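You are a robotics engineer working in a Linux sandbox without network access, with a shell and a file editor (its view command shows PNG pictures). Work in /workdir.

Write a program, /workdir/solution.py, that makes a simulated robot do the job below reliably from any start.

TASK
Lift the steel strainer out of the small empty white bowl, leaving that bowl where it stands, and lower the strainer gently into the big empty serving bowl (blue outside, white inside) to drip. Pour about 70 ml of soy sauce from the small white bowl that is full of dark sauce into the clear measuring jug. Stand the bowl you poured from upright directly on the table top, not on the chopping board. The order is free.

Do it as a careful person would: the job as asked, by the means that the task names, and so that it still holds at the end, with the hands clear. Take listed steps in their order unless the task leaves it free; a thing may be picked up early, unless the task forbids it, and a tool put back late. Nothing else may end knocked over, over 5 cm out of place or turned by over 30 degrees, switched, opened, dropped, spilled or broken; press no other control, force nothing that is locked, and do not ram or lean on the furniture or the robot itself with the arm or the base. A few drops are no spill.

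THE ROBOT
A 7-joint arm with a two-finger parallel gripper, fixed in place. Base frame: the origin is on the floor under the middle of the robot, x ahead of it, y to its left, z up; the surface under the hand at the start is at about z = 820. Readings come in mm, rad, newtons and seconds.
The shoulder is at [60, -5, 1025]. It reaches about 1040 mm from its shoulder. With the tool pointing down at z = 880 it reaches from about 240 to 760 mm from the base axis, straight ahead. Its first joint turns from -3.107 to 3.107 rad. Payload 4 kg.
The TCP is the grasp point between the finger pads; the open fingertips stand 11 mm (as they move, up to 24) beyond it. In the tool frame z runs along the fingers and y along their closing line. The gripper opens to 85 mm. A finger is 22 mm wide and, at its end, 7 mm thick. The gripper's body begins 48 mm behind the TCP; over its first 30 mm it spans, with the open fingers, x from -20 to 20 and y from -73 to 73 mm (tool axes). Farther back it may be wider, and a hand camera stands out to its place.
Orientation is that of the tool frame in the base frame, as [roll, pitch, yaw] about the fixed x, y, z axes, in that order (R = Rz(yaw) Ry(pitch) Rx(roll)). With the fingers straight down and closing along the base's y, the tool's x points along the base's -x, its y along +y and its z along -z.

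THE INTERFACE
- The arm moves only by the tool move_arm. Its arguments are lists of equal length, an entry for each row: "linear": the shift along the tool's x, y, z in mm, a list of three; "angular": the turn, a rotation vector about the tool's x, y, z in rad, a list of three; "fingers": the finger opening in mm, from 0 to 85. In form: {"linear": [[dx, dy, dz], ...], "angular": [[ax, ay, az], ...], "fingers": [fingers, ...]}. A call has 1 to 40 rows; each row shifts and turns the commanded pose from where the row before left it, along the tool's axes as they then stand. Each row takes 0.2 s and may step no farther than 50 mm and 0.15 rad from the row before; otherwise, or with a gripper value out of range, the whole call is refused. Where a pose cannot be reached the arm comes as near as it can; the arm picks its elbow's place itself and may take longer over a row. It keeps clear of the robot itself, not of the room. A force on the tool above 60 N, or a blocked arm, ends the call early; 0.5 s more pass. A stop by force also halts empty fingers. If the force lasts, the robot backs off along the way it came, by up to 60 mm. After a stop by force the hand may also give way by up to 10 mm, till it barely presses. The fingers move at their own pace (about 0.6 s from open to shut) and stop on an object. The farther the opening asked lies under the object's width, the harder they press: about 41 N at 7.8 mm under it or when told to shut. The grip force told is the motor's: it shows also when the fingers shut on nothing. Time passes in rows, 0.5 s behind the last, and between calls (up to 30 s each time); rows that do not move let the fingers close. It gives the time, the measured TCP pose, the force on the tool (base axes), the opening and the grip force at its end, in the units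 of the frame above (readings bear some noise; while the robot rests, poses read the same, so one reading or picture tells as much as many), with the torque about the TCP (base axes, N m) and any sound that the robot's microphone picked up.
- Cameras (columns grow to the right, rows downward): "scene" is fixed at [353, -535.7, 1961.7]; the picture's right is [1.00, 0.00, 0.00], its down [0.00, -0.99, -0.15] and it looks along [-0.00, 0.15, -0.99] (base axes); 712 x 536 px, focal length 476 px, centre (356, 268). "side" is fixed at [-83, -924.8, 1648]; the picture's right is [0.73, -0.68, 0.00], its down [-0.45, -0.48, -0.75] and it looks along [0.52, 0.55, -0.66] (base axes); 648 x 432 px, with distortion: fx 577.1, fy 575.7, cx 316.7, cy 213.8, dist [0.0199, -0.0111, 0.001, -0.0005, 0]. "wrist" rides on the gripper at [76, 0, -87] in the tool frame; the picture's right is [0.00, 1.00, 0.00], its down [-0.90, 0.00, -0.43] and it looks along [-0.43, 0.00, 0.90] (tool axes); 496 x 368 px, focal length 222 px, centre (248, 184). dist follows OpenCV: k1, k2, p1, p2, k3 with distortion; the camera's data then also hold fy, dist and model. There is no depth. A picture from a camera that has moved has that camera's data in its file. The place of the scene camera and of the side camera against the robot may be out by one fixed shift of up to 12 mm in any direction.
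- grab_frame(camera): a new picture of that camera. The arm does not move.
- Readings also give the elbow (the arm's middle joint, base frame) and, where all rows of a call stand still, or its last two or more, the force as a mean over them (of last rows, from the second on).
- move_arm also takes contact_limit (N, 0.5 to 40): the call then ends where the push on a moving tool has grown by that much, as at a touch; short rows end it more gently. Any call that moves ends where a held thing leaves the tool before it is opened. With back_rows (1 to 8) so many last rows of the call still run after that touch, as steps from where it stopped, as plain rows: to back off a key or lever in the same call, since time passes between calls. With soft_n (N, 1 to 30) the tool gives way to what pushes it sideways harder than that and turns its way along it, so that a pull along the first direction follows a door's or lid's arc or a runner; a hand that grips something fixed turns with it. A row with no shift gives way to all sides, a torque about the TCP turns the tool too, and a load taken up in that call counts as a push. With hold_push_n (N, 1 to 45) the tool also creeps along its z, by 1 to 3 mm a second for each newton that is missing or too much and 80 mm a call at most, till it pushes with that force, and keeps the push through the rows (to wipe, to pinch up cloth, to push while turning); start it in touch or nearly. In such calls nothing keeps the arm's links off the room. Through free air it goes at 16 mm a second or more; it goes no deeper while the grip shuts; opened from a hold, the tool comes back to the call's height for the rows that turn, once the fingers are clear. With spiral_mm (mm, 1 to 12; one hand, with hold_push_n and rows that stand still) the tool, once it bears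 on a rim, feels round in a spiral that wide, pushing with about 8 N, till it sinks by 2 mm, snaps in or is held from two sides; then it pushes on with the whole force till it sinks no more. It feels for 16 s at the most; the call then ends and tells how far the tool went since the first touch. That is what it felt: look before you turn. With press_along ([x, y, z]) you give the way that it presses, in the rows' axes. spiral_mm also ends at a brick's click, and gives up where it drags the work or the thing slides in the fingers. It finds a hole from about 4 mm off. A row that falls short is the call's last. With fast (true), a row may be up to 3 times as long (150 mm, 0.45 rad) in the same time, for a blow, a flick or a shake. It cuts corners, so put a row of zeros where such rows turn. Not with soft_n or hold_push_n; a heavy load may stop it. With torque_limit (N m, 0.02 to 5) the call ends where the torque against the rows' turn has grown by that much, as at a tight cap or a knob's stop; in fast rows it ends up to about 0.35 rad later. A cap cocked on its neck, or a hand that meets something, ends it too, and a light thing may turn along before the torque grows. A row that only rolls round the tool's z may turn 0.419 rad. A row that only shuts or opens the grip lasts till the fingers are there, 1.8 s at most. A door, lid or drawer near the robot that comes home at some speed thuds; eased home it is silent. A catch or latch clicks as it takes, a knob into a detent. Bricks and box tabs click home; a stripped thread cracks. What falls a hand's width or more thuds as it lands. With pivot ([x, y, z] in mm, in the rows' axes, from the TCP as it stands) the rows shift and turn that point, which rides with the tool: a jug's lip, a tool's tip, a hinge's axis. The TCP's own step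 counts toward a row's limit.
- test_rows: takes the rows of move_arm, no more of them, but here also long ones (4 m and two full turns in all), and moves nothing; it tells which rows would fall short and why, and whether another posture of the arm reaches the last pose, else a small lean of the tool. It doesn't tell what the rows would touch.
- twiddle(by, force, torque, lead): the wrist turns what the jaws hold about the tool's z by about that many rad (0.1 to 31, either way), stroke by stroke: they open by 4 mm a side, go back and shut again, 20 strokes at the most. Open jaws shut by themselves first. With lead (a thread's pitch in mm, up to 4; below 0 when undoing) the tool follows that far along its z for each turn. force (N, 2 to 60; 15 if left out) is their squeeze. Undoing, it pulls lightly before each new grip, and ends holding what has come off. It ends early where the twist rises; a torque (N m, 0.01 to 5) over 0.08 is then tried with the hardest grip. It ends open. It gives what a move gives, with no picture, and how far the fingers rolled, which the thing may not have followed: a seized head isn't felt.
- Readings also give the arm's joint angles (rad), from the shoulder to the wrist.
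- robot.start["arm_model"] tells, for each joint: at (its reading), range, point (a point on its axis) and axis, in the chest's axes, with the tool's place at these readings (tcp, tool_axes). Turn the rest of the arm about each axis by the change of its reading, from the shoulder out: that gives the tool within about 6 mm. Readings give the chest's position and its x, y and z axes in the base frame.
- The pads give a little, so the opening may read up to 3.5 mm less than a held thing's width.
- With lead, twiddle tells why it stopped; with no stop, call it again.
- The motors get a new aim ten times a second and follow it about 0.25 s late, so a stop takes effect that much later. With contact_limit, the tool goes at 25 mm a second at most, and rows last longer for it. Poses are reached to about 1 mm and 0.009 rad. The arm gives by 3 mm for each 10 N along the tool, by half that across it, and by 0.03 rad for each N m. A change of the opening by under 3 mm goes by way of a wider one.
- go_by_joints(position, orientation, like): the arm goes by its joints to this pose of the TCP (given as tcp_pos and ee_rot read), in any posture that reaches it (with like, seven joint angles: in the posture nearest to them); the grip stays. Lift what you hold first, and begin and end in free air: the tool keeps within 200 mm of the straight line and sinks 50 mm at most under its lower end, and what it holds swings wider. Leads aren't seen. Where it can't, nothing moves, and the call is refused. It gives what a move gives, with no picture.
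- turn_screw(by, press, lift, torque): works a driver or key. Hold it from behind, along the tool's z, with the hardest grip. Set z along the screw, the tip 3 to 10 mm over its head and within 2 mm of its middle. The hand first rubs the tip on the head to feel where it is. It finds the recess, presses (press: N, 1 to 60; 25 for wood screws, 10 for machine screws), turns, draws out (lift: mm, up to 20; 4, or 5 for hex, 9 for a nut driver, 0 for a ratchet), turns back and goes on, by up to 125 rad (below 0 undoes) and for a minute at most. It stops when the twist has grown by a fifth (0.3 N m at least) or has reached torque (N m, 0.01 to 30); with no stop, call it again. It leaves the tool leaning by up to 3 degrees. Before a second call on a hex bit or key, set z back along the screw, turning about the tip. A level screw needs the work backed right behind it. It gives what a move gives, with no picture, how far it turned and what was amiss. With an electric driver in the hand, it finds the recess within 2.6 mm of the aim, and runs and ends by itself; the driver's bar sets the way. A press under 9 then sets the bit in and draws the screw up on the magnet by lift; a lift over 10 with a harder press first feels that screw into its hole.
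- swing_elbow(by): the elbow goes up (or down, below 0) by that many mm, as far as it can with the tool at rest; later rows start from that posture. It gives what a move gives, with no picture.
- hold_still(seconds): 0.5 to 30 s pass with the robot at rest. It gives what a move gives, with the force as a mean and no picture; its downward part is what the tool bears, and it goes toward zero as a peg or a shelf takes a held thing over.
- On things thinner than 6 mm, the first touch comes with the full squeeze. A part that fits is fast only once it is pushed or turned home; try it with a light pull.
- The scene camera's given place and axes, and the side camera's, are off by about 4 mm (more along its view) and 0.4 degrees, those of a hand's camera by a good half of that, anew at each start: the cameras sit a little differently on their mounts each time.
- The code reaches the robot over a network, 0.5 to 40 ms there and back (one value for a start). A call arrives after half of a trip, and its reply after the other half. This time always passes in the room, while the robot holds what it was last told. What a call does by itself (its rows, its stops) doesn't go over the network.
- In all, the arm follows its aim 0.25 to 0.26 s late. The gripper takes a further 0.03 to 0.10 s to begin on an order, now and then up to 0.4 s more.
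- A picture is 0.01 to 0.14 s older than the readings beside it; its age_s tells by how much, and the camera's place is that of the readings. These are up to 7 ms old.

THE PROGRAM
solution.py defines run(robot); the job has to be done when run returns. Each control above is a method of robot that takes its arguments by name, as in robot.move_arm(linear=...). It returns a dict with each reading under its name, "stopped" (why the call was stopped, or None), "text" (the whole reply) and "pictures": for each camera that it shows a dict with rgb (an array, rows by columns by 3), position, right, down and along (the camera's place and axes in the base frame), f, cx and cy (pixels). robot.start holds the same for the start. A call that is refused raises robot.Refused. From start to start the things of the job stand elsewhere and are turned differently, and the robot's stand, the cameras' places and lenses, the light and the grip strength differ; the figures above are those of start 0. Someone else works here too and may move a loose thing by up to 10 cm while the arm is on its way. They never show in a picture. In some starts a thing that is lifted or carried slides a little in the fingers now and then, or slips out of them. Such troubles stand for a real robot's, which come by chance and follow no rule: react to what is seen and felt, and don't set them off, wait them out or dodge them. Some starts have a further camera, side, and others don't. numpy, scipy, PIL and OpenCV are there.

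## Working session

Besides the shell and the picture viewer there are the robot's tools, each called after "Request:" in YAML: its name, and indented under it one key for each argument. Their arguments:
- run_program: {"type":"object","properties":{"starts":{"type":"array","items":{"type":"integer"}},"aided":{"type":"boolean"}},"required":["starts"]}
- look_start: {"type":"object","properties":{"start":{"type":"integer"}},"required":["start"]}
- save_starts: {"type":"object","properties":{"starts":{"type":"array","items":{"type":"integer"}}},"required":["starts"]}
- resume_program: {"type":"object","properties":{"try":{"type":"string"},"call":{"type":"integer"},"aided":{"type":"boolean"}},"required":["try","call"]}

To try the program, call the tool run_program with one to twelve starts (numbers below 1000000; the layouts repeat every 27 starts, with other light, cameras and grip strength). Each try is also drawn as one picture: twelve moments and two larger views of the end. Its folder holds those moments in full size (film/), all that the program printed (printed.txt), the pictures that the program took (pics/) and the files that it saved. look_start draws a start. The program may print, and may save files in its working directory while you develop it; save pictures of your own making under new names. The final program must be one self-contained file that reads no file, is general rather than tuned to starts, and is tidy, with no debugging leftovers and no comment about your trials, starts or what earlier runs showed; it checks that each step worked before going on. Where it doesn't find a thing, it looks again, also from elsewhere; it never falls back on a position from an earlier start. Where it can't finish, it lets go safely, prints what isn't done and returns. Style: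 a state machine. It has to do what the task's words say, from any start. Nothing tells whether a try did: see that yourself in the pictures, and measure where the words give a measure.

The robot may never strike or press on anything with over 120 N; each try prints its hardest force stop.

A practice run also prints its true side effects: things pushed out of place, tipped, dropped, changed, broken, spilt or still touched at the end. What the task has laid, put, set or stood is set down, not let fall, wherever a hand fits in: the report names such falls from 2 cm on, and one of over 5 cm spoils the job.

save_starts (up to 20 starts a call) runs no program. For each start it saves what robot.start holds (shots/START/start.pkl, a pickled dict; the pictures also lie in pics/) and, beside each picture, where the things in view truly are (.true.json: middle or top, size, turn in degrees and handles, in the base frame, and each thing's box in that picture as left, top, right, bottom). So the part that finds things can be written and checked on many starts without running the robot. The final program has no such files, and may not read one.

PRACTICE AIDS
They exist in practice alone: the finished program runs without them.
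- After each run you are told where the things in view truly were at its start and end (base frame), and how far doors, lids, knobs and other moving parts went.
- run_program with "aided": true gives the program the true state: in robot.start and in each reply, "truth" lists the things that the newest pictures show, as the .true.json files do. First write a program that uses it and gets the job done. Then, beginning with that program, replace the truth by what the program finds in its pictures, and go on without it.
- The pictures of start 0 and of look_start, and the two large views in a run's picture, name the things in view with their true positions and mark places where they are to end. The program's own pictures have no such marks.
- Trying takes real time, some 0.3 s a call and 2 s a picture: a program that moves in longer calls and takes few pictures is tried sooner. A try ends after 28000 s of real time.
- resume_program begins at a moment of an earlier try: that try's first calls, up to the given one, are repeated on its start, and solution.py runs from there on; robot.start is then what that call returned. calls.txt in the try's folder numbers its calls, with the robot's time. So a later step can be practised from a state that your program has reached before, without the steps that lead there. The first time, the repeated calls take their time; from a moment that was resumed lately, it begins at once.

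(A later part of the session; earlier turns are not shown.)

```bash
cd /workdir && cat src/a_head.py src/c_view.py src/e_map.py
```

```text
"""Move the strainer to the serving bowl, pour 70 ml of soy sauce into the jug, stand the bowl on the table.

Lengths are in mm, angles in rad, forces in N; places are in the robot's base frame.
"""
import enum
import functools
import itertools
from typing import NamedTuple

import cv2
import numpy as np
from scipy import ndimage
from scipy.spatial.transform import Rotation

UP = np.array([0.0, 0.0, 1.0])
DEG = np.pi / 180

TABLE = 820.0                  # height of the table top
BOARD = 4.0                    # thickness of the chopping board
SAFE_HEIGHT = 1100.0           # the empty hand travels at or above this height
VIEWING_HEIGHT = 1045.0        # and looks round from no lower than this

POUR_ML = 70.0
GULP_ML = 10.0                 # sauce leaves the lip in gulps of about this much
SAUCE_N_PER_ML = 1.13 * 9.81e-3
ML_PER_RAD = 4.4 / DEG         # sauce that leaves the bowl for a further tilt, once it flows

FINGERTIP = 24.0               # shut fingertips beyond the TCP
EMPTY_WIDTH = 0.8              # fingers that read less hold nothing
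WRIST_CAMERA = np.array([76.0, 0.0, -87.0])
WRIST_CAMERA_PITCH = 0.444

BOWL_RADIUS, BOWL_HEIGHT = 51.0, 42.0
BOWL_WALL = 16 * DEG           # lean of a small bowl's wall under its lip
PINCH_DEPTH = 17.0             # how far under that lip the fingertips reach
SAUCE_RADIUS, SAUCE_BELOW_LIP = 43.0, 12.5
JUG_RADIUS, JUG_HEIGHT, JUG_FOOT_RADII = 58.0, 145.0, (41.5, 49.0)
SERVING_RADIUS, SERVING_HEIGHT, SERVING_FLOOR = 123.5, 100.0, 11.0
POT_RADIUS, POT_HEIGHT = 124.5, 111.0
BASKET_RADIUS, BASKET_DEPTH, BASKET_FOOT_RADIUS = 38.5, 46.0, 28.0


class Setback(Exception):
    """A step did not work out."""


# ---------------------------------------------------------------- geometry

def heading(angle):
    """Level unit vector(s) at that angle from the x axis."""
    angle = np.asarray(angle, float)
    return np.stack([np.cos(angle), np.sin(angle), np.zeros_like(angle)], axis=-1)


def bearing(vector):
    return np.arctan2(vector[1], vector[0])


def wrap(angle):
    return (angle + np.pi) % (2 * np.pi) - np.pi


def spin(rotation_vector):
    return Rotation.from_rotvec(rotation_vector).as_matrix()


def spin_vector(matrix):
    return Rotation.from_matrix(matrix).as_rotvec()


def at_height(point, z):
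    return np.array([point[0], point[1], z], float)


def gap(a, b):
    """Distance in plan view."""
    return float(np.hypot(a[0] - b[0], a[1] - b[1]))


class Pose(NamedTuple):
    place: np.ndarray
    axes: np.ndarray

    @staticmethod
    def aimed(place, z_axis, y_axis):
        return Pose(np.array(place, float), np.column_stack([np.cross(y_axis, z_axis), y_axis, z_axis]))

    def __matmul__(self, inner):
        return Pose(self.point(inner.place), self.axes @ inner.axes)

    def inverse(self):
        return Pose(-self.axes.T @ self.place, self.axes.T)

    def point(self, local):
        return self.place + np.asarray(local) @ self.axes.T

    def shifted(self, by):
        return Pose(self.place + by, self.axes)

    def backed(self, distance):
        """Drawn back along its own z axis."""
        return self.shifted(-distance * self.axes[:, 2])

    def toward(self, goal, share):
        turn = spin(share * spin_vector(goal.axes @ self.axes.T))
        return Pose(self.place + share * (goal.place - self.place), turn @ self.axes)

    def turned(self, rotation_vector, pivot):
        turn = spin(rotation_vector)
        return Pose(pivot + turn @ (self.place - pivot), turn @ self.axes)


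# ---------------------------------------------------------------- pictures

PATCH = cv2.getStructuringElement(cv2.MORPH_ELLIPSE, (7, 7))     # what is narrower counts as a line


def box_corners(xs, ys, zs):
    return np.array(list(itertools.product(xs, ys, zs)), float)


def circle(radius, z=0.0, points=72):
    return radius * heading(np.linspace(0, 2 * np.pi, points)) + z * UP


class Edge(enum.Enum):
    """How a closed curve shows in a picture."""

    LIGHT_INSIDE = enum.auto()
    DARK_INSIDE = enum.auto()
    ANY = enum.auto()
    BRIGHT_LINE = enum.auto()
    WIRE = enum.auto()          # a thin line, bright or dark, on an even ground

    def pattern(self, outward):
        """What field() holds on a curve with this outward normal (a complex unit number)."""
        return {Edge.LIGHT_INSIDE: -outward, Edge.DARK_INSIDE: outward}.get(self, outward ** 2)

    def field(self, grey, usable):
        """Per pixel, such an edge's direction as a complex number that fades out in the grain, and its contrast."""
        gradient = cv2.Sobel(grey, cv2.CV_32F, 1, 0) + 1j * cv2.Sobel(grey, cv2.CV_32F, 0, 1)
        contrast = np.abs(gradient)
        grain = max(3.0 * np.median(contrast[usable]), 8.0) if usable.any() else 8.0
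        if self is Edge.ANY:
            power = ndimage.gaussian_filter(contrast ** 2, 0.9)
            return usable * ndimage.gaussian_filter(gradient ** 2, 0.9) / (power + grain ** 2), np.sqrt(power)
        if self in (Edge.BRIGHT_LINE, Edge.WIRE):
            thin = cv2.morphologyEx(grey, cv2.MORPH_TOPHAT, PATCH)
            xx, yy, xy = (cv2.Sobel(thin, cv2.CV_32F, *order, ksize=5) / 4 for order in ((2, 0), (0, 2), (1, 1)))
            gradient = (yy - xx - 2j * xy) * (xx + yy < 0)
            contrast, grain = np.abs(gradient), 2 * grain
        return usable * gradient / np.hypot(contrast, grain), contrast


class View:
    """A picture with its camera."""

    def __init__(self, picture, tool=None, opening=0.0):
        axes = np.column_stack([picture[name] for name in ("right", "down", "along")])
        self.camera = Pose(np.array(picture["position"], float), axes)
        self.focal = np.array([picture["f"], picture.get("fy", picture["f"])])
        self.centre = np.array([picture["cx"], picture["cy"]]) - 0.5
        self.distortion = picture.get("dist")
        self.tool = tool
        self.fields = {}
        self.rgb = np.asarray(picture["rgb"], np.float32)
        self.grey = cv2.GaussianBlur(self.rgb.mean(axis=2), (0, 0), 0.7)
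        self.white = np.percentile(self.grey, 99)
        self.usable = np.zeros(self.grey.shape, np.uint8)
        self.usable[2:-2, 2:-2] = 1
        if tool is not None:
            self.mask_fingers(opening / 2)

    def wires(self):
        ground = cv2.medianBlur(self.rgb.astype(np.uint8), 11)
        uneven = cv2.morphologyEx(ground, cv2.MORPH_GRADIENT, np.ones((9, 9), np.uint8)).max(axis=2)
        thin = np.abs(self.rgb - ground).mean(axis=2) * np.clip(2 - uneven / 9, 0, 1)
        return cv2.GaussianBlur(thin.astype(np.float32), (0, 0), 1.0)

    def brightness(self, edge):
        """The image in which to look for that kind of edge."""
        return self.wires if edge is Edge.WIRE else self.grey

    def mask_fingers(self, half):
        for side in (-1, 1):
            pad = box_corners((-13, 13), (side * (half - 2), side * (half + 15)), (-20, FINGERTIP + 1))
            links = np.vstack([box_corners((-15, 15), (side * (half - 2), side * (half + 16)), (-15,)),
                               box_corners((-15, 15), (side * (half - 2), side * (half + 30)), (-26,)),
                               box_corners((-21, 21), (0, side * 72), (-70,))])
            self.hide(self.tool.point(pad))
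            self.hide(self.tool.point(links))

    def hide(self, points):
        """Leave out what the hull of these points covers."""
        cv2.fillConvexPoly(self.usable, cv2.convexHull(self.project(points).round().astype(np.int32)), 0)
        self.fields.clear()

    def project(self, points):
        local = (points - self.camera.place) @ self.camera.axes
        flat = np.clip(local[..., :2] / np.maximum(local[..., 2:], 1e-3), -2.0, 2.0)
        if self.distortion is not None:
            k1, k2, p1, p2, k3 = self.distortion
            x, y = flat[..., 0], flat[..., 1]
            r2 = np.minimum(x * x + y * y, 1.0)
            stretch = 1 + r2 * (k1 + r2 * (k2 + r2 * k3))
            flat = np.stack([x * stretch + 2 * p1 * x * y + p2 * (r2 + 2 * x * x),
                             y * stretch + 2 * p2 * x * y + p1 * (r2 + 2 * y * y)], axis=-1)
        return (self.centre + self.focal * flat).astype(np.float32)

    @staticmethod
    def sample(image, pixels):
        """The image's values at a table of pixels; zero outside."""
        return cv2.remap(np.asarray(image, np.float32), pixels, None, cv2.INTER_LINEAR)

    def trace(self, curves, edge):
        """How well edges follow each of many counter-clockwise curves (curve, point, xyz).

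        Returns the agreement (up to 1), the same weighted by contrast, and the share of each curve in view.
        """
        if edge not in self.fields:
            field, contrast = edge.field(self.brightness(edge), self.usable > 0)
            self.fields[edge] = np.dstack([field.real, field.imag, np.sqrt(contrast), self.usable]).astype(np.float32)
        pixels = self.project(curves)
        along = np.gradient(pixels[..., 0] + 1j * pixels[..., 1], axis=1)
        wanted = edge.pattern(1j * along / (np.abs(along) + 1e-6))
        real, imaginary, contrast, usable = self.sample(self.fields[edge], pixels).transpose(2, 0, 1)
        agreement = real * wanted.real + imaginary * wanted.imag
        return agreement.mean(axis=1), (agreement * contrast).mean(axis=1), usable.mean(axis=1)


def judge(views, outlines):
    """View.trace averaged over views and over a list of (curves, edge), with the agreement of what is in view."""
    agreement, strength, seen = np.mean([view.trace(*outline) for view in views for outline in outlines], axis=0)
    return agreement / np.maximum(seen, 0.25), strength, seen


def fit(views, outlines, start, spans):
    """Search round start, by ever narrower sampling, for the values that lay outlines(values) best on the pictures.

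    outlines gives a list of (curves, edge) for a table of values.
    Returns the values, the agreement of what is in view, and the share in view.
    """
    dice = np.random.default_rng(0)
    values = np.vstack([start, start + dice.uniform(-1, 1, (900, len(start))) * spans])
    for _ in range(7):
        agreement, strength, seen = judge(views, outlines(values))
        ranking = np.argsort(-strength)[:20]
        best = values[ranking]
        drawn = dice.multivariate_normal(best[:8].mean(axis=0), 1.5 * np.atleast_2d(np.cov(best.T)), 300)
        values = np.vstack([best, start + np.clip(drawn - start, -1.4 * np.array(spans), 1.4 * np.array(spans))])
    return best[0], agreement[ranking[0]], seen[ranking[0]]


class Grid:
    """Square cells over a patch of the table."""

    def __init__(self, centre, reach, cell):
        steps = np.arange(-reach, reach + cell, cell)
        self.cell = cell
        self.points = np.stack([*np.meshgrid(centre[0] + steps, centre[1] + steps), np.zeros((len(steps),) * 2)], -1)

    def distances(self, place):
        return np.linalg.norm(self.points[..., :2] - place[:2], axis=-1)

    def within(self, place, radius):
        return self.distances(place) < radius

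    def offsets(self, radius):
        steps = np.arange(-int(radius / self.cell) - 3, int(radius / self.cell) + 4) * self.cell
        return steps[None, :] + 1j * steps[:, None]

    def mean_over(self, field, weights):
        """Round every cell, the real part of the field's mean under complex weights."""
        total = sum(cv2.filter2D(part(field).astype(np.float32), -1, part(weights), borderType=cv2.BORDER_CONSTANT)
                    for part in (np.real, np.imag) if part(weights).any())
        return total / np.abs(weights).sum()

    def edges(self, view, z, edge):
        """The view's edges (as by Edge.field) as they would run at height z."""
        pixels = view.project(self.points + z * UP)
        usable = ndimage.binary_erosion(view.sample(view.usable, pixels) > 0.99, iterations=2)
        return edge.field(view.sample(view.brightness(edge), pixels), usable)[0]

    def ring(self, view, radius, z, edge):
        """For every cell, how well the view shows a level circle round it at height z."""
        field = self.edges(view, z, edge)
        offsets = self.offsets(radius)
        band = np.exp(-0.5 * ((np.abs(offsets) - radius) / (0.6 * self.cell)) ** 2)
        return np.maximum(self.mean_over(field, band * edge.pattern(np.exp(1j * np.angle(offsets)))), 0.0)

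    def share(self, view, mask, radius, z):
        """For every cell, the share of the visible disc round it at height z that the mask covers."""
        pixels = view.project(self.points + z * UP)
        disc = (np.abs(self.offsets(radius)) < radius) * 1.0
        covered = self.mean_over(view.sample(mask * view.usable, pixels), disc)
        return covered / np.maximum(self.mean_over(view.sample(view.usable, pixels), disc), 0.2)

    def peaks(self, score, count, apart=30.0):
        """The cells (row, column) of the highest local maxima, best first."""
        crests = (score == ndimage.maximum_filter(score, 2 * int(apart / self.cell) + 1)) & (score > 0)
        return [tuple(cell) for cell in np.argwhere(crests)[np.argsort(-score[crests])[:count]]]


# ---------------------------------------------------------------- the table

def plain_mask(view):
    """Greyish regions without edges: table, board, plate, floor."""
    smooth = cv2.GaussianBlur(view.rgb, (0, 0), 1.2) + 10
    logs = np.log(smooth)
    slope = np.hypot(cv2.Sobel(logs, -1, 1, 0), cv2.Sobel(logs, -1, 0, 1)).mean(axis=2) / 8
    limit = max(0.011, 3.5 * np.percentile(slope[view.usable > 0], 20))
    plain = (slope < limit) & (smooth.min(axis=2) > 0.65 * smooth.max(axis=2)) & (view.usable > 0)
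    return cv2.morphologyEx(plain.astype(np.uint8), cv2.MORPH_OPEN, PATCH)


class TableMap:
    """How high things may stand on each cell and where the top is bare, from the hand camera's views."""

    TALLEST = 200.0
    # Balls (x, y, z, radius) in tool axes that enclose the hand.
    HAND = np.array([(0, 20, 8, 15), (0, -20, 8, 15), (0, 33, -28, 20), (0, -33, -28, 20), (0, 52, -68, 22),
                     (0, -52, -68, 22), (0, 0, -75, 40), (80, 0, -100, 25), (-43, 0, -100, 26), (0, 0, -130, 45),
                     (55, 22, -160, 32), (55, -22, -160, 32), (0, 0, -200, 50), (0, 0, -270, 55)], float)

    def __init__(self, views, standing):
        """standing: (place, radius) of upright cylinders known to be there, with place on top of each."""
        corners = np.array([place for place, _ in standing])
        self.grid = Grid(corners.mean(axis=0), 640.0, 5.0)
        points = self.grid.points
        self.tops = np.full(points.shape[:2], TABLE + self.TALLEST)
        self.bare = np.zeros(points.shape[:2], bool)
        between = np.zeros(points.shape[:2], np.uint8)
        cells = ((corners - points[0, 0])[:, :2] / self.grid.cell).astype(np.int32)
        cv2.fillConvexPoly(between, cv2.convexHull(cells), 1)
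        self.covered = np.any([self.grid.within(place, radius) for place, radius in standing], axis=0)
        self.between = between > 0
        colours = [self.add(view) for view in views]
        self.colour = np.median([colour for colour in colours if colour is not None] or [np.ones(3)], axis=0)
        self.bare &= ~self.covered & (ndimage.distance_transform_edt(~self.between) * self.grid.cell < 200)
        for place, radius in sorted(standing, key=lambda cylinder: cylinder[0][2]):
            self.tops[self.grid.within(place, radius)] = place[2]

    def add(self, view):
        """Clear all that the view looks through. Returns the table's colour in it, if it shows the table."""
        _, regions, stats, _ = cv2.connectedComponentsWithStats(plain_mask(view))
        open_view = (regions > 0) & (stats[regions, cv2.CC_STAT_AREA] > 1500)
        for z in TABLE + np.arange(0.0, self.TALLEST, 10.0):
            clear = view.sample(open_view, view.project(self.grid.points + z * UP)) > 0.99
            self.tops[clear] = np.minimum(self.tops[clear], z)
        pixels = view.project(self.grid.points + TABLE * UP)
        region = cv2.remap(regions.astype(np.float32), pixels, None, cv2.INTER_NEAREST).astype(int)
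        counts = np.bincount(region[self.between & ~self.covered], minlength=2)
        top = region == 1 + counts[1:].argmax()
        if top.sum() * self.grid.cell ** 2 < 70000:
            return None
        colours = view.sample(cv2.GaussianBlur(view.rgb, (0, 0), 2), pixels) + 1
        colour = np.median(colours[top], axis=0)
        self.bare |= top & (np.abs(np.log(colours[..., 0] / colours[..., 2] * colour[2] / colour[0])) < 0.08)
        return colour

    def clearance(self, tool, ignoring):
        """The least distance from the hand to anything but the thing at ignoring."""
        others = (self.tops > TABLE + 15) & self.grid.within(tool.place, 280.0)
        others &= ~self.grid.within(ignoring, BOWL_RADIUS + 15)
        balls = tool.point(self.HAND[:, :3])[:, None]
        aside = np.linalg.norm(balls[..., :2] - self.grid.points[others][:, :2], axis=-1)
        above = np.maximum(balls[..., 2] - self.tops[others], 0.0)
        return np.min(np.hypot(aside, above) - self.HAND[:, 3:], initial=100.0)

    def free_places(self, radius, near):
        """Bare places for a thing of that radius, the roomy and near ones first."""
        room = (ndimage.distance_transform_edt(self.bare) * self.grid.cell - radius)[::5, ::5]
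        score = np.minimum(room, 45.0) - 0.06 * self.grid.distances(near)[::5, ::5]
        return self.grid.points[::5, ::5][room > 10][np.argsort(-score[room > 10])]
```

```bash
cd /workdir && cat src/f_job.py
```

```text
# ---------------------------------------------------------------- the job

class Job:
    """The state machine. A state does one step, checks it and returns the next state; a Setback leads to recover."""

    ATTEMPTS = 5
    SURVEYS = [((45, 0, -45), 66), ((-70, -23, 23, 70), 78), ((-60, -20, 20, 60), 56)]    # bearings, dip

    def __init__(self, robot):
        self.arm = Arm(robot)
        self.refused = robot.Refused
        self.fixed_cameras = [name for name in robot.start["pictures"] if name != "wrist"]
        scene = View(robot.start["pictures"]["scene"]).camera
        aim = scene.place + scene.axes[:, 2] * (TABLE - scene.place[2]) / scene.axes[2, 2]
        self.table_bearing = self.arm.model.outward(aim)
        self.overview = []            # the views of the latest survey
        self.hand_views = []          # all views from the empty hand
        self.known = {}               # for each kind, where it was seen last
        self.attempts = {Strainer: 0, SauceBowl: 0}
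        self.hold = None
        self.picked_from = None       # where the held thing stood
        self.carried = None           # where it is meant to be now
        self.unfit_places = []        # where putting down has been tried in vain
        self.poured = 0.0             # in ml
        self.pour_tilt = 14 * DEG     # up to this tilt nothing leaves the bowl
        self.load = None              # the weight of the bowl with all its sauce, in ml of sauce
        self.resting = None           # the strainer's pose to be in the serving bowl
        self.strainer_home = None     # its pose in the small bowl that stays
        self.setbacks = self.jug_doubts = 0
        self.strainer_astray = self.strainer_placed = False
        self.bowl_fell = self.pour_over = self.sauce_in_jug = self.bowl_placed = False

    def run(self):
        state = self.choose
        while state:
            try:
                state = state()
            except (Setback, self.refused) as setback:
                print(f"{state.__name__}: {setback}")
                state = self.recover

    # ------------------------------------------------------------ looking

    def look_at(self, target, distance, **direction):
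        """A view of the target from the empty hand, or None if there is no way to get one."""
        pose = self.arm.viewpoint(target, distance, **direction)
        if pose is None or not self.arm.travel(pose):
            return None
        self.hand_views.append(self.arm.look())
        return self.hand_views[-1]

    def survey(self, bearings, dip):
        self.overview = []
        for offset in bearings:
            target = at_height(self.arm.model.shoulder + 640 * heading(self.table_bearing + offset * DEG), TABLE)
            view = self.look_at(target, 600.0, dip=dip * DEG)
            self.overview += [view] if view else []
            if offset in (bearings[0], bearings[-1]):
                self.overview += [self.arm.look(camera) for camera in self.fixed_cameras]

    def guesses(self, kind):
        """Places to look for a thing at: where it was, then what ever wider surveys suggest."""
        if kind in self.known:
            yield self.known.pop(kind).place
            self.overview = []
        grid = Grid(self.arm.model.shoulder + 400 * heading(self.table_bearing), 750.0, 2.5)
        for bearings, dip in self.SURVEYS:
            if not self.overview:
                self.survey(bearings, dip)
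            yield from likely_places(kind, self.overview, grid, 3)
            self.overview = []

    def locate(self, kind):
        """Find a thing and measure it from close above. Returns its pose and that view."""
        for guess in self.guesses(kind):
            for _ in range(3):
                view = self.look_at(guess, kind.view_distance)
                pose = view and spot(kind, view, guess)
                if not pose:
                    break
                if gap(pose.place, guess) < 45:
                    self.known[kind] = pose
                    return pose, view
                guess = pose.place
        self.attempts[Strainer if kind in (Strainer, ServingBowl) else SauceBowl] += 1
        raise Setback(f"the {kind.name} is not found")

    def table_map(self):
        radii = {Jug: 102.0, ServingBowl: SERVING_RADIUS + 5, Pot: POT_RADIUS + 5, SauceBowl: BOWL_RADIUS + 4}
        standing = [(self.known[kind].place, radius) for kind, radius in radii.items() if kind in self.known]
        if self.strainer_home:
            standing.append((self.strainer_home.place, BOWL_RADIUS + 4))
        return TableMap(self.hand_views, standing)

    # ------------------------------------------------------------ handling

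    def seize(self, kind, pose, grip):
        """Take a standing thing, with a last look at it on the way down."""
        self.arm.grip(grip.opening)
        if not self.arm.travel((pose @ grip.tool).backed(120)):
            raise Setback(f"the arm finds no way to the {kind.name}")
        self.arm.glide((pose @ grip.tool).backed(40), step=8.0, contact_limit=5.0)
        pose = kind.confirm(self.arm.look(), pose)
        if not pose:
            raise Setback(f"the {kind.name} is no longer where it was")
        tips = (pose @ grip.tool).backed(-FINGERTIP).place
        pose = pose.shifted(max(0.0, TABLE + BOARD + 4 - tips[2]) * UP)
        if self.arm.feel(pose @ grip.tool, 3.0, 4.0):
            raise Setback(f"the fingers met something on their way to the {kind.name}")
        self.arm.grip(*grip.closing)
        if not grip.widths[0] < self.arm.width < grip.widths[1]:
            raise Setback(f"the fingers did not close on the {kind.name} as they should")
        self.hold = Hold(kind, grip, self.arm.look())
        self.picked_from = self.carried = self.hold.pose_at(self.arm.pose)

    def check_hold(self):
        if self.arm.width < EMPTY_WIDTH:
            raise Setback(f"the {self.hold.kind.name} left the fingers")

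    def move_held(self, pose, step, turn=0.06):
        """One smooth move of the held thing, and a look at how it sits in the fingers afterwards."""
        self.arm.glide(self.hold.tool_for(pose), step, turn, pivot=self.hold.inside.place)
        self.carried = pose
        self.check_hold()
        self.hold.update(self.arm.look())

    def carry(self, goal, step=18.0):
        start = self.carried
        turn = np.linalg.norm(spin_vector(goal.axes @ start.axes.T))
        legs = int(max(np.linalg.norm(goal.place - start.place) / 200, turn / 0.9)) + 1
        for leg in range(1, legs + 1):
            self.move_held(self.arm.model.arc(start, goal, leg / legs), step)

    def can_carry(self, *poses):
        route = [self.arm.model.arc(start, goal, share)
                 for start, goal in zip((self.carried,) + poses, poses) for share in (1 / 3, 2 / 3, 1)]
        return self.arm.model.reaches(*(self.hold.tool_for(pose) for pose in route))

    def facings(self, place):
        """Upright poses of the held thing at that place, those that turn the wrist least first."""
        swing = self.arm.model.outward(place) - self.arm.model.outward(self.carried.place)
        yaw = bearing(self.carried.axes[:, 0]) + swing
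        return [upright(place, yaw + turn * DEG) for turn in sorted(range(-165, 166, 15), key=abs)]

    def over(self, pose, back=0.0):
        """Upright at the carrying height over the pose; set back, the hand camera sees the place past the thing."""
        camera_side = heading(bearing(self.hold.tool_for(pose).axes[:, 0]))
        place = at_height(pose.place, self.hold.kind.carry_height) - back * camera_side
        return upright(place, bearing(pose.axes[:, 0]))

    def drawn_in(self, pose):
        """The pose moved toward or away from the shoulder as far as the reach demands."""
        inward = -heading(self.arm.model.outward(pose.place))
        options = (pose.shifted(distance * inward) for distance in sorted(range(-100, 220, 20), key=abs))
        return next((option for option in options if self.arm.model.reaches(self.hold.tool_for(option))), pose)

    def raise_held(self):
        """Up to the carrying height, turned and moved in or out only as far as the reach demands."""
        over = self.over(self.carried)
        options = (self.drawn_in(pose) for pose in self.facings(over.place))
        self.carry(next((pose for pose in options if self.can_carry(pose)), self.drawn_in(over)))

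    def lower(self, pose, firm):
        self.carry(pose.shifted(45 * UP))
        self.move_held(pose.shifted(20 * UP), 5.0)
        self.land(pose, firm)

    def land(self, pose, firm):
        """Feel the way down to the pose; a firm thing must be felt to land there."""
        for depth, force, tolerance in ((6, 2.5, 8), (16, 4.0, 18)):
            touched = self.arm.feel(self.hold.tool_for(pose.shifted(-depth * UP)), 1.2, force)
            self.check_hold()
            self.carried = Pose(self.hold.pose_at(self.arm.pose).place, pose.axes)
            if not firm or (touched and self.carried.place[2] < pose.place[2] + tolerance):
                return
        raise Setback(f"the {self.hold.kind.name} did not land where it should")

    def part_with(self):
        """Note where the thing that was held is to be looked for."""
        kind, pose = self.hold.kind, self.hold.pose_at(self.arm.pose)
        self.known[kind] = upright(at_height(pose.place, kind.top), bearing(pose.axes[:, 0]))
        self.strainer_astray |= kind is Strainer
        self.hold = None

    def let_go(self):
        self.arm.grip(*self.hold.grip.release)
        self.part_with()
        self.arm.glide(self.arm.pose.backed(45), step=7.0)
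        self.arm.rise()

    def weigh(self, repeats):
        """How many ml of sauce the held load weighs as much as."""
        weight = np.mean([self.arm.weight() for _ in range(repeats)])
        self.check_hold()
        return weight / SAUCE_N_PER_ML

    # ------------------------------------------------------------ states: the course of the job

    def choose(self):
        """The strainer first; but if it has gone astray, the sauce bowl is first taken out of its way."""
        parts = [(Strainer, not self.strainer_placed, self.find_strainer),
                 (SauceBowl, not (self.pour_over and self.bowl_placed), self.find_bowl)]
        for kind, unfinished, state in parts[::-1] if self.strainer_astray else parts:
            if unfinished and self.attempts[kind] < self.ATTEMPTS:
                self.attempts[kind] += 1
                self.arm.grip(30)
                return state
        return self.finish

    def recover(self):
        """Put down what is still held, or get the empty hand clear."""
        self.setbacks += 1
        if self.setbacks > 4 * self.ATTEMPTS:
            return self.give_up if self.setbacks == 4 * self.ATTEMPTS + 1 else self.report
        if self.hold and self.arm.width > EMPTY_WIDTH:
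            self.carried = Pose(self.hold.pose_at(self.arm.pose).place, self.carried.axes)
            return self.put_down
        if self.hold:
            self.bowl_fell |= self.hold.kind is SauceBowl
            self.part_with()
        else:
            self.arm.grip(max(30.0, self.arm.width + 12) if self.arm.opening < 20 else self.arm.opening)
        if self.arm.pose.place[2] < TABLE + 120:
            self.arm.follow(self.arm.path(self.arm.pose.backed(45), 7.0))
        self.arm.rise()
        return self.choose

    def finish(self):
        self.arm.rise()
        return self.report

    def report(self):
        for finished, part in ((self.strainer_placed, "the strainer is not in the serving bowl"),
                               (self.sauce_in_jug, f"the pour is off or unconfirmed ({self.poured:.0f} ml poured)"),
                               (self.bowl_placed, "the sauce bowl has not been stood on the table top")):
            if not finished:
                print("Not done:", part)
        if self.strainer_placed and self.sauce_in_jug and self.bowl_placed:
            print(f"Done; about {self.poured:.0f} ml poured.")
        if self.bowl_fell:
            print("The sauce bowl slipped from the fingers on the way, and may have spilt some sauce.")

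    # ------------------------------------------------------------ states: the strainer

    def find_strainer(self):
        serving, view = self.locate(ServingBowl)
        self.strainer_placed = Strainer.lies_in(view, serving.place)
        if self.strainer_placed:
            return self.choose
        if self.strainer_astray:
            return self.find_fallen_strainer
        strainer, view = self.locate(Strainer)
        pot = spot(Pot, view, strainer.place, 220.0)
        if pot:
            self.known[Pot] = pot
        return self.grip_strainer

    def find_fallen_strainer(self):
        """Once it has left the hand, it may lie any way up. Each round of looks centres on the last one's guess."""
        pose = self.known[Strainer]
        for _ in range(3):
            near = at_height(pose.point(Strainer.middle), TABLE + 30)
            offsets = np.array([(-20, -110, 0), (-60, 0, 0), (-20, 110, 0)]) @ spin(-self.arm.model.outward(near) * UP)
            views = [view for view in (self.look_at(near + offset, 300.0) for offset in offsets) if view]
            if len(views) < 2:
                break
            pose, merit = Strainer.fallen(views, near)
            self.note = Strainer.note
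            if merit > 0.26 and gap(pose.point(Strainer.middle), near) < 50:
                self.known[Strainer] = pose
                self.strainer_placed = gap(pose.place, self.known[ServingBowl].place) < 80
                return self.choose if self.strainer_placed else self.grip_strainer
        self.strainer_astray = False
        raise Setback("the strainer is not near where it left the hand")

    def grip_strainer(self):
        pose = self.known[Strainer]
        roll = np.arctan2(pose.axes[2, 1], pose.axes[2, 2])
        if Strainer.on_its_side(roll):      # the fingers will stand the loop on edge
            on_edge = np.sign(roll) * np.pi / 2
            roll, pose = on_edge, pose.turned((on_edge - roll) * pose.axes[:, 0], pose.place)
        grips = Strainer.grips(roll)
        if self.strainer_astray:
            table = self.table_map()
            grips.sort(key=lambda grip: -min(table.clearance(pose @ grip.tool, pose.place), 10.0))
        for grip in grips:
            tool = pose @ grip.tool
            if self.arm.model.reaches(tool, tool.backed(120), self.arm.above(tool.backed(120))):
                self.strainer_home = self.strainer_home or pose
                self.seize(Strainer, pose, grip)
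                return self.lift_strainer
        raise Setback("the strainer's handle is out of reach")

    def lift_strainer(self):
        """Straight up, unless the pot's flange overhangs the basket: then out from under it once clear of the bowl."""
        start, away, overlap = self.carried, np.zeros(3), 0.0
        if Pot in self.known:
            away = heading(bearing(start.place - self.known[Pot].place))
            overlap = POT_RADIUS + BASKET_RADIUS - gap(start.place, self.known[Pot].place)
        if overlap > -8:
            route = [(3, 20), (10, 34), (13, 45), (overlap + 22, 47)]
        else:
            route = [(0, 20), (0, 50)]
        for aside, up in route:
            self.move_held(start.shifted(aside * away + up * UP), 7.0)
        self.carry(self.drawn_in(Pose(at_height(self.carried.place, Strainer.carry_height), start.axes)))
        return self.put_down if 0 < abs(self.hold.grip.roll) < np.pi else self.carry_strainer

    def resting_poses(self, serving):
        """Poses in the serving bowl with the basket on its floor and the handle against its side."""
        floor = at_height(serving.place, TABLE + SERVING_FLOOR + max(self.hold.depth, 36.0) + 6)
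        for pose in self.facings(floor):
            pose = pose.shifted(-27 * pose.axes[:, 0])
            yield pose.turned(-12 * DEG * pose.axes[:, 1], pose.place - self.hold.depth * UP)

    def carry_strainer(self):
        for _ in range(4):
            serving = self.known[ServingBowl]
            routes = ((self.over(pose), pose) for pose in self.resting_poses(serving))
            over, resting = next((route for route in routes if self.can_carry(*route)), (None, None))
            if over is None:
                raise Setback("the serving bowl is out of reach")
            self.carry(over)
            seen = self.sight(ServingBowl)
            if not seen:
                break
            if gap(seen.place, serving.place) < 15:
                self.resting = resting.shifted(seen.place - serving.place)
                return self.lower_strainer
        raise Setback("the serving bowl is not where it was")

    def sight(self, kind):
        """Look for a thing anew while the hand is full: with the hand camera, else with the fixed ones."""
        for camera in ["wrist"] + self.fixed_cameras:
            view = self.arm.look(camera)
            pose = spot(kind, self.hold.hide_in(view) if camera == "wrist" else view, self.known[kind].place)
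            if pose and (camera == "wrist" or gap(pose.place, self.known[kind].place) > 30):
                self.known[kind] = pose
                return pose
        return None

    def lower_strainer(self):
        self.lower(self.resting, firm=False)
        self.let_go()
        return self.check_strainer

    def check_strainer(self):
        serving, view = self.locate(ServingBowl)
        self.strainer_placed = Strainer.lies_in(view, serving.place)
        return self.choose

    # ------------------------------------------------------------ states: the sauce

    def find_bowl(self):
        if not self.pour_over:
            self.locate(Jug)
        bowl, _ = self.locate(SauceBowl)
        for aside in (-50, 50):
            self.look_at(bowl.place, 380.0, dip=62 * DEG, aside=aside * DEG)
        return self.grip_bowl

    def grip_bowl(self):
        """Pinch the bowl's wall where the hand has room, leans little and has its camera high over the rim."""
        bowl, view = self.locate(SauceBowl)
        table = self.table_map()
        lip = TABLE + BOWL_HEIGHT + BOARD * SauceBowl.on_board(view, bowl.place, table.colour)
        home = self.arm.model.outward(bowl.place) + np.pi
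        options = []
        for turn, side, lean in itertools.product(range(-135, 136, 15), (1, -1), (0, -12, 12, -24, 24)):
            pose, grip = upright(at_height(bowl.place, lip), home + turn * DEG), SauceBowl.grip(side, lean * DEG)
            room = min(table.clearance((pose @ grip.tool).backed(back), bowl.place) for back in (0, 60, 120))
            cost = 0.4 * abs(lean) + 0.04 * abs(turn) + 40 * max(0.0, -grip.tool.axes[2, 0])
            options.append((min(room, 25.0) + 0.01 * room - cost, pose, grip))
        for _, pose, grip in sorted(options, key=lambda option: -option[0]):
            tool = pose @ grip.tool
            if self.arm.model.reaches(tool.shifted(70 * UP), tool, tool.backed(120), self.arm.above(tool.backed(120))):
                self.seize(SauceBowl, pose, grip)
                self.bowl_placed, self.load = False, None
                return self.lift_bowl
        raise Setback("the sauce bowl is out of reach")

    def lift_bowl(self):
        start = self.carried
        for height, step in ((10, 3.0), (70, 10.0)):
            self.move_held(start.shifted(height * UP), step)
            if self.hold.slide > PINCH_DEPTH / 2 and self.attempts[SauceBowl] < self.ATTEMPTS - 2:
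                return self.set_bowl_back
        self.raise_held()
        return self.put_down if self.pour_over else self.carry_to_jug

    def set_bowl_back(self):
        """The bowl has slid so far in the fingers that it needs a fresh grip."""
        self.move_held(self.picked_from.shifted(8 * UP), 8.0)
        self.land(self.picked_from, firm=False)
        return self.release

    @staticmethod
    def pouring(jug, yaw, tilt):
        """The bowl's pose with its far lip over the middle of the jug, as low as that tilt lets it be."""
        lip = jug.place + (BOWL_HEIGHT + 20 - 40 * min(tilt, 0.6)) * UP
        pose = upright(lip + BOWL_RADIUS * heading(yaw), yaw)
        return pose.turned(-tilt * pose.axes[:, 1], lip)

    def tilt_bowl(self, jug, yaw, tilt):
        """Tilt it slowly over the jug. Returns the tilt that a slide in the fingers is seen to have added."""
        self.move_held(self.pouring(jug, yaw, tilt), 6.0, 0.015)
        return np.arccos(self.hold.pose_at(self.arm.pose).axes[2, 2]) - tilt

    def carry_to_jug(self):
        """Go over the jug, looking at it on the way in."""
        for distance in (70, 70, 160, 70, -20, 70):
            jug = self.known[Jug]
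            for facing in self.facings(jug.place):
                yaw = bearing(facing.axes[:, 0])
                ready = self.pouring(jug, yaw, 0.0)
                if self.can_carry(self.over(ready, distance), ready, self.pouring(jug, yaw, 42 * DEG)):
                    break
            else:
                continue
            self.carry(self.over(ready, distance))
            if self.load is None:
                self.load = self.weigh(3) + self.poured
            seen = self.sight(Jug)
            if seen and gap(seen.place, jug.place) < 20:
                self.carry(self.pouring(seen, yaw, 0.0), 14.0)
                return self.pour
        raise Setback("the jug is not where it was, or out of reach")

    def pour(self):
        """Tilt in ever smaller stages, weighing what is left in the bowl, until the amount has gone."""
        jug, yaw = self.known[Jug], bearing(self.carried.axes[:, 0])
        enough = POUR_ML - GULP_ML / 2
        self.move_held(self.pouring(jug, yaw, self.pour_tilt - 4 * DEG), 8.0, 0.04)
        while self.poured < enough and self.pour_tilt < 55 * DEG:
            if not Jug.still_at(self.hold.hide_in(self.arm.look()), jug.place) and self.jug_doubts < 3:
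                self.jug_doubts += 1
                self.move_held(self.pouring(jug, yaw, 0.0), 8.0, 0.04)
                return self.carry_to_jug
            rest = (enough - self.poured) / ML_PER_RAD
            stage = max(rest, 1.2 * DEG) if rest < 8.5 * DEG else rest - 5.5 * DEG
            self.pour_tilt += stage
            if stage > 4.5 * DEG:       # a slide may shorten the rest of the stage, but never lengthen it
                self.pour_tilt += min(0.0, self.tilt_bowl(jug, yaw, self.pour_tilt - 3.5 * DEG))
            self.pour_tilt += self.tilt_bowl(jug, yaw, self.pour_tilt)
            self.arm.wait(4)
            self.poured = self.load - self.weigh(2)
        self.pour_over = True
        self.move_held(self.pouring(jug, yaw, 0.0), 8.0, 0.04)
        self.arm.wait(3)
        return self.put_down

    # ------------------------------------------------------------ states: putting down

    def landings(self):
        """Poses on bare table top that the held thing can be brought to with room for the hand, the best first."""
        kind, table = self.hold.kind, self.table_map()
        for needed in (20.0, 5.0):
            for place in table.free_places(kind.footprint, self.carried.place):
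                if any(gap(place, unfit) < kind.footprint for unfit in self.unfit_places):
                    continue
                for pose in self.facings(at_height(place, TABLE + self.hold.depth)):
                    tools = [self.hold.tool_for(pose)]
                    if kind is Strainer:    # it is to be taken up again
                        tools.append(pose @ Strainer.grips(0.0)[0].tool)
                    if (all(table.clearance(tool, place) > needed and self.arm.model.reaches(tool) for tool in tools)
                            and self.can_carry(self.over(pose, 70), self.over(pose), pose)):
                        yield pose
                        break

    def put_down(self):
        """Stand the held thing on bare table top, once a look shows that the place is still free."""
        self.raise_held()
        for pose in self.landings():
            self.unfit_places.append(pose.place)
            self.carry(self.over(pose, 70))
            view = self.hold.hide_in(self.arm.look())
            self.note = share_of(view, plain_mask(view), at_height(pose.place, TABLE), (10, 25, 40, 55)), pose.place
            if share_of(view, plain_mask(view), at_height(pose.place, TABLE), (10, 25, 40, 55)) > 0.85:
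                self.carry(self.over(pose))
                self.lower(pose, firm=self.hold.kind is SauceBowl)
                self.unfit_places.pop()
                return self.release
        return self.put_back

    def put_back(self):
        self.carry(self.drawn_in(self.over(self.picked_from)))
        self.lower(self.picked_from, firm=False)
        return self.release

    def release(self):
        kind = self.hold.kind
        self.let_go()
        return self.check_bowl if kind is SauceBowl and self.pour_over else self.choose

    def give_up(self):
        """Lower whatever is still held till it rests, and let go."""
        if self.hold and self.arm.width > EMPTY_WIDTH:
            self.arm.feel(self.arm.pose.shifted((TABLE + self.hold.depth - 10 - self.carried.place[2]) * UP), 4.0, 3.0)
            self.arm.grip(*self.hold.grip.release)
        self.arm.follow(self.arm.path(self.arm.above(self.arm.pose), 15.0))
        return self.report

    def check_bowl(self):
        colour = self.table_map().colour
        bowl, view = self.locate(SauceBowl)
        self.bowl_placed = not SauceBowl.on_board(view, bowl.place, colour)
        return self.check_jug

    def check_jug(self):
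        view = self.look_at(self.known[Jug].place, Jug.view_distance)
        jug = view and spot(Jug, view, self.known[Jug].place)
        self.sauce_in_jug = bool(jug) and Jug.holds_sauce(view, jug.place) and abs(self.poured - POUR_ML) < 12
        return self.choose


def run(robot):
    Job(robot).run()
```

```bash
cd /workdir && cat src/b_arm.py; cat dev/hooks.py; cat dev/build.sh; ls runs/*/views.pkl | wc -l; ls runs/*/views.pkl | sed 's/runs\///; s/_start.*//' | sort | uniq -c
```

```text
# ---------------------------------------------------------------- the arm

class ArmModel:
    """Kinematics from the joint axes that the robot reports."""

    WRIST_TO_TCP = 310.0
    SLACK = np.array([0.12] * 6 + [0.6])     # kept from the joints' ends

    def __init__(self, start):
        model = start["arm_model"]
        chest = Pose(np.array(start["chest position"], float), np.array(start["chest axes"], float).T)
        self.zero = np.array(model["at"])
        self.limits = np.array(model["range"])
        self.points = chest.point(model["point"])
        self.directions = np.array(model["axis"]) @ chest.axes.T
        self.directions /= np.linalg.norm(self.directions, axis=1, keepdims=True)
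        tool_axes = Rotation.from_matrix(np.array(model["tool_axes"]).T).as_matrix()
        self.tool = chest @ Pose(np.array(model["tcp"], float), tool_axes)
        self.shoulder = self.points[0]

    def outward(self, point):
        """Bearing of a point as seen from the shoulder."""
        return bearing(point - self.shoulder)

    def arc(self, start, goal, share):
        """A pose on a way between two that swings round the shoulder."""
        swing = wrap(self.outward(goal.place) - self.outward(start.place)) * UP
        return start.toward(goal.turned(-swing, self.shoulder), share).turned(share * swing, self.shoulder)

    def forward(self, joints):
        """The tool's pose, and a point on each joint's axis with its direction."""
        link, points, directions = Pose(np.zeros(3), np.eye(3)), [], []
        turns = spin(self.directions * (joints - self.zero)[:, None])
        for point, direction, turn in zip(self.points, self.directions, turns):
            points.append(link.point(point))
            directions.append(link.axes @ direction)
            link = link @ Pose(point - turn @ point, turn)
        return link @ self.tool, np.array(points), np.array(directions)

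    def posture(self, pose):
        """Joint angles with the elbow up and not leaning back, or None if the pose is not within easy reach."""
        swing = self.outward(pose.backed(self.WRIST_TO_TCP).place)
        joints = np.array([swing, 0.4, 0.0, 1.3, 0.0, 1.4, wrap(bearing(pose.axes[:, 0]) - swing)])
        for _ in range(30):
            tool, points, directions = self.forward(joints)
            miss = np.r_[(pose.place - tool.place) / 1000, 0.3 * spin_vector(pose.axes @ tool.axes.T), -0.3 * joints[2]]
            if np.abs(miss).max() < 2e-4:
                joints = wrap(joints)
                slack = np.minimum(joints - self.limits[:, 0], self.limits[:, 1] - joints) - self.SLACK
                return joints if slack.min() > 0 and joints[1] > -0.15 and joints[3] > 0.3 else None
            jacobian = np.vstack([np.cross(directions, tool.place - points).T / 1000, 0.3 * directions.T,
                                  0.3 * np.eye(7)[2]])
            step = jacobian.T @ np.linalg.solve(jacobian @ jacobian.T + 1e-5 * np.eye(7), miss)
            joints = joints + step * min(1.0, 0.4 / np.abs(step).max())
        return None

    def reaches(self, *poses):
        """Whether the arm can pass through these poses in turn."""
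        last = None
        for pose in poses:
            joints = self.posture(pose)
            if joints is None or (last is not None and np.abs(joints - last).max() > 2.0):
                return False
            last = joints
        return True


class Arm:
    """Moves in base-frame poses and keeps the latest readings."""

    def __init__(self, robot):
        self.robot = robot
        self.model = ArmModel(robot.start)
        self.reading = robot.start
        self.pose = self.measured
        self.opening = 85.0

    @property
    def measured(self):
        axes = Rotation.from_euler("xyz", self.reading["ee_rot"]).as_matrix()
        return Pose(np.array(self.reading["tcp_pos"], float), axes)

    @property
    def width(self):
        return self.reading["width"]

    def follow(self, poses, **options):
        """Run one row for each pose. Returns why the arm stopped short, or None."""
        for first in range(0, len(poses), 40):
            steps = []
            for pose in poses[first:first + 40]:
                steps.append(self.pose.inverse() @ pose)
                self.pose = pose
            self.reading = self.robot.move_arm(
                linear=[step.place.tolist() for step in steps],
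                angular=[spin_vector(step.axes).tolist() for step in steps],
                fingers=[self.opening] * len(steps), **options)
            fell_short = any(key.startswith("out of reach") for key in self.reading)
            if self.reading["stopped"] or fell_short:
                self.pose = self.measured
                return self.reading["stopped"] or "out of reach"
        return None

    def path(self, goal, step, turn=0.1, pivot=np.zeros(3), eased=True):
        """Poses up to the goal, in which the pivot (tool axes) runs straight, by at most step and turn a row."""
        start, end = self.pose.point(pivot), goal.point(pivot)
        rotation = spin_vector(self.pose.axes.T @ goal.axes)
        angle = np.linalg.norm(rotation)
        rows = max((np.linalg.norm(end - start) + angle * np.linalg.norm(pivot)) / step, angle / turn)
        rows = max(1, int(np.ceil(rows * (np.pi / 2 if eased else 1))))
        shares = np.arange(1, rows + 1) / rows
        if eased:
            shares = (1 - np.cos(np.pi * shares)) / 2
        all_axes = self.pose.axes @ spin(np.outer(shares, rotation))
        return [Pose(start + share * (end - start) - axes @ pivot, axes) for share, axes in zip(shares, all_axes)]

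    def glide(self, goal, step=30.0, turn=0.1, pivot=np.zeros(3), **options):
        stop = self.follow(self.path(goal, step, turn, pivot), **options)
        if stop:
            raise Setback(f"a move ended early ({stop})")

    def feel(self, goal, step, force):
        """Go toward the goal slowly. Returns whether a touch ended the move."""
        return bool(self.follow(self.path(goal, step, eased=False), contact_limit=force))

    def grip(self, *openings):
        for opening in openings:
            self.opening = float(opening)
            self.follow([self.pose])

    def above(self, pose):
        """The pose raised to the travelling height, and moved in or out as far as the reach demands."""
        raised = pose.shifted(max(0.0, SAFE_HEIGHT - pose.place[2]) * UP)
        for inward in sorted(range(-100, 240, 20), key=abs):
            candidate = raised.shifted(-inward * heading(self.model.outward(pose.place)))
            if self.model.reaches(candidate):
                return candidate
        return raised

    def rise(self):
        if self.pose.place[2] < SAFE_HEIGHT - 1:
            self.glide(self.above(self.pose))

    def travel(self, goal):
        """Take the empty hand over everything on the table to the goal. Returns whether there was a way."""
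        self.rise()
        over = self.above(goal)
        if not self.swing(over):
            course = bearing(sum(heading(self.model.outward(pose.place)) for pose in (self.pose, over)))
            halfway = Pose.aimed(at_height(self.model.shoulder + 480 * heading(course), SAFE_HEIGHT + 50), -UP,
                                 heading(course - np.pi / 2))
            if not (self.swing(halfway) and self.swing(over)):
                return False
        if over.place[2] > goal.place[2]:
            self.glide(goal)
        return True

    def swing(self, goal):
        """Go to the goal by the joints. Returns whether there was a way."""
        joints = self.model.posture(goal)
        if joints is None:
            return False
        try:
            self.reading = self.robot.go_by_joints(
                position=goal.place.tolist(), orientation=Rotation.from_matrix(goal.axes).as_euler("xyz").tolist(),
                like=joints.tolist())
        except self.robot.Refused:
            return False
        self.pose = self.measured if self.reading["stopped"] else goal
        if self.reading["stopped"]:
            raise Setback(f"a move ended early ({self.reading['stopped']})")
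        return True

    def viewpoint(self, target, distance, dip=90 * DEG, aside=0.0):
        """A pose from which the hand camera sees the target past the fingers, as near that dip as the reach allows."""
        course = self.model.outward(target) + aside
        for change in sorted(np.arange(-48, 37, 6) * DEG, key=abs):
            sight = np.cos(dip + change) * heading(course) - np.sin(dip + change) * UP
            pitch = dip + change + 12 * DEG - WRIST_CAMERA_PITCH
            pose = Pose.aimed(target - distance * sight, np.cos(pitch) * heading(course) - np.sin(pitch) * UP,
                              heading(course - np.pi / 2))
            pose = pose.shifted(-pose.axes @ WRIST_CAMERA)
            pose = pose.shifted(max(0.0, VIEWING_HEIGHT - pose.place[2]) * UP)
            if self.model.reaches(pose, self.above(pose)):
                return pose
        return None

    def wait(self, seconds):
        self.reading = self.robot.hold_still(seconds=seconds)

    def weight(self):
        self.wait(30)
        return -self.reading["mean force"][2]

    def look(self, camera="wrist"):
        picture = self.robot.grab_frame(camera=camera)["pictures"][camera]
        return View(picture, self.measured if camera == "wrist" else None, self.width)




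# ================= practice harness (not part of the final program)
import pickle as _pk, builtins as _b, time as _t
_LOG = open('log.txt', 'w'); _VIEWS = []; _TRUTH = {}; _OUT = []
np.set_printoptions(precision=2, suppress=True, linewidth=200)
def _log(*a): _b.print(*a, file=_LOG, flush=True)
def print(*a): _log('PRINT', *a); _OUT.append(' '.join(map(str, a)))
def _r(x): return np.round(np.array(x, float), 2).tolist()
_plain_run = run
def run(robot):
    job = Job(robot); arm = job.arm; cur = ['']
    def note_truth(r):
        for t in r.get('truth', []):
            n = t['name']
            if n == 'small bowl':
                if 'home' in _TRUTH and gap(t['centre'], _TRUTH['home']) < 75: n = 'empty bowl'
            if n == 'steel strainer': _TRUTH.setdefault('home', t['centre'])
            _TRUTH[n] = t
    for _ in range(2): note_truth(robot.start)
    for name in ('move_arm', 'go_by_joints', 'hold_still', 'grab_frame'):
        def wrapf(f, name=name):
            def g(**kw):
                try: r = f(**kw)
                except robot.Refused as e: _log('  REFUSED', name, e); raise
                note_truth(r)
                if name == 'grab_frame':
                    _VIEWS.append(dict(pic=r['pictures'][kw['camera']], tool=tuple(arm.measured) if kw['camera'] == 'wrist' else None, w=arm.width, state=cur[0], cam=kw['camera'], truth=dict(_TRUTH),
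                                       inside=job.hold and tuple(job.hold.inside), offset=job.hold and job.hold.offset))
                    _log('  pic', len(_VIEWS) - 1, kw['camera'])
                else:
                    _log(' ', name[:4], r['t'], r['tcp_pos'], 'F', r.get('mean force', r['force']), 'w', r['width'], r['stopped'] or '', 'SHORT' if any(k.startswith('out of') for k in r) else '', _r(r['joint angles']))
                return r
            return g
        setattr(robot, name, wrapf(getattr(robot, name)))
    for K in (ServingBowl, Pot, Jug, SauceBowl, Strainer):
        def wm(K=K, f=K.measure):
            def g(view, guess):
                p = f(view, guess); _log('   measure', K.name, _r(guess[:2]), '->', p and (_r(p.place[:2]), round(bearing(p.axes[:, 0]) / DEG, 1)), _r(getattr(K, 'note', ())))
                return p
            return g
        K.measure = staticmethod(wm())
    sc = Strainer.confirm
    def conf(view, pose):
        r = sc(view, pose); _log('   confirm', _r(Strainer.note)); return r
    Strainer.confirm = staticmethod(conf)
    sa = Jug.still_at
    def still(view, place):
        r = sa(view, place); _log('   still', round(float(Jug.note), 2)); return r
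    Jug.still_at = staticmethod(still)
    up0 = Hold.update; in0 = Hold.__init__
    def init(h, *a):
        in0(h, *a); h.first = h.inside; _log('   hold', _r(h.offset), round(h.first_agreement, 2))
    def up(h, view):
        up0(h, view); p = view.tool @ h.inside; t = _TRUTH.get('steel strainer' if h.kind is Strainer else 'small bowl')
        mid = p.point((47.5, 0, -22) if h.kind is Strainer else (0, 0, -21))
        h.total = _r(spin_vector(h.inside.axes @ h.first.axes.T) / DEG)
        _log('   track', h.total, _r(h.inside.point(h.grip.pinch) - h.first.point(h.grip.pinch)), 'tilt', round(np.arccos(min(1, p.axes[2, 2])) / DEG, 1), _r(getattr(h, 'note', (0, 0))[1]), *(('TRUE tilt', t['tilt'], 'err', np.round(mid - t['centre'])) if t else ()))
    Hold.update = up; Hold.__init__ = init
    for name in [n for n in vars(Job) if n in ('choose','recover','finish','report','find_strainer','grip_strainer','lift_strainer','carry_strainer','lower_strainer','check_strainer','find_bowl','grip_bowl','lift_bowl','carry_to_jug','pour','put_down','check_bowl','check_jug','find_fallen_strainer','put_back','set_bowl_back','release','give_up','weigh','let_go')]:
        def ws(f, name=name):
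            def g(*a):
                if name not in ('watch_jug', 'weigh', 'let_go'): cur[0] = name; _log('STATE', name, arm.reading['t'])
                if name == 'let_go' and np.abs(job.hold.total).max() > 3: _OUT.append(f'slid {job.hold.kind.name} {job.hold.total}')
                job.note = None
                try: r = f(*a)
                finally:
                    if job.note is not None: _log('   note', name, job.note); job.note = None
                if name == 'weigh': _log('   weigh', (30 * a[0],), round(r, 1), 'tilt', round(job.pour_tilt / DEG, 1), 'load', job.load)
                if name in ('find_strainer', 'check_strainer', 'check_bowl'): _log('   notes', getattr(Strainer, 'rough', ''), _r(SauceBowl.note) if hasattr(SauceBowl, 'note') else '')
                return r
            g.__name__ = name
            return g
        setattr(job, name, ws(getattr(job, name)))
    try: job.run()
    finally:
        _pk.dump(_VIEWS, open('views.pkl', 'wb'))
        _b.print(' | '.join(_OUT), f'tilt {job.pour_tilt / DEG:.1f}')
cd /workdir; cat src/[a-z]_*.py > dev/sol.py
if [ "$1" = final ]; then grep -v '\.note = \|Strainer\.rough = ' dev/sol.py > solution.py; else cat dev/sol.py dev/hooks.py > solution.py; fi
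python3 -m py_compile solution.py
115
      2 017
     12 018
      2 020
     12 021
      6 022
     12 023
     12 024
      6 025
      6 026
      4 027
      5 028
     12 029
      4 034
      8 035
      6 037
      6 040
```

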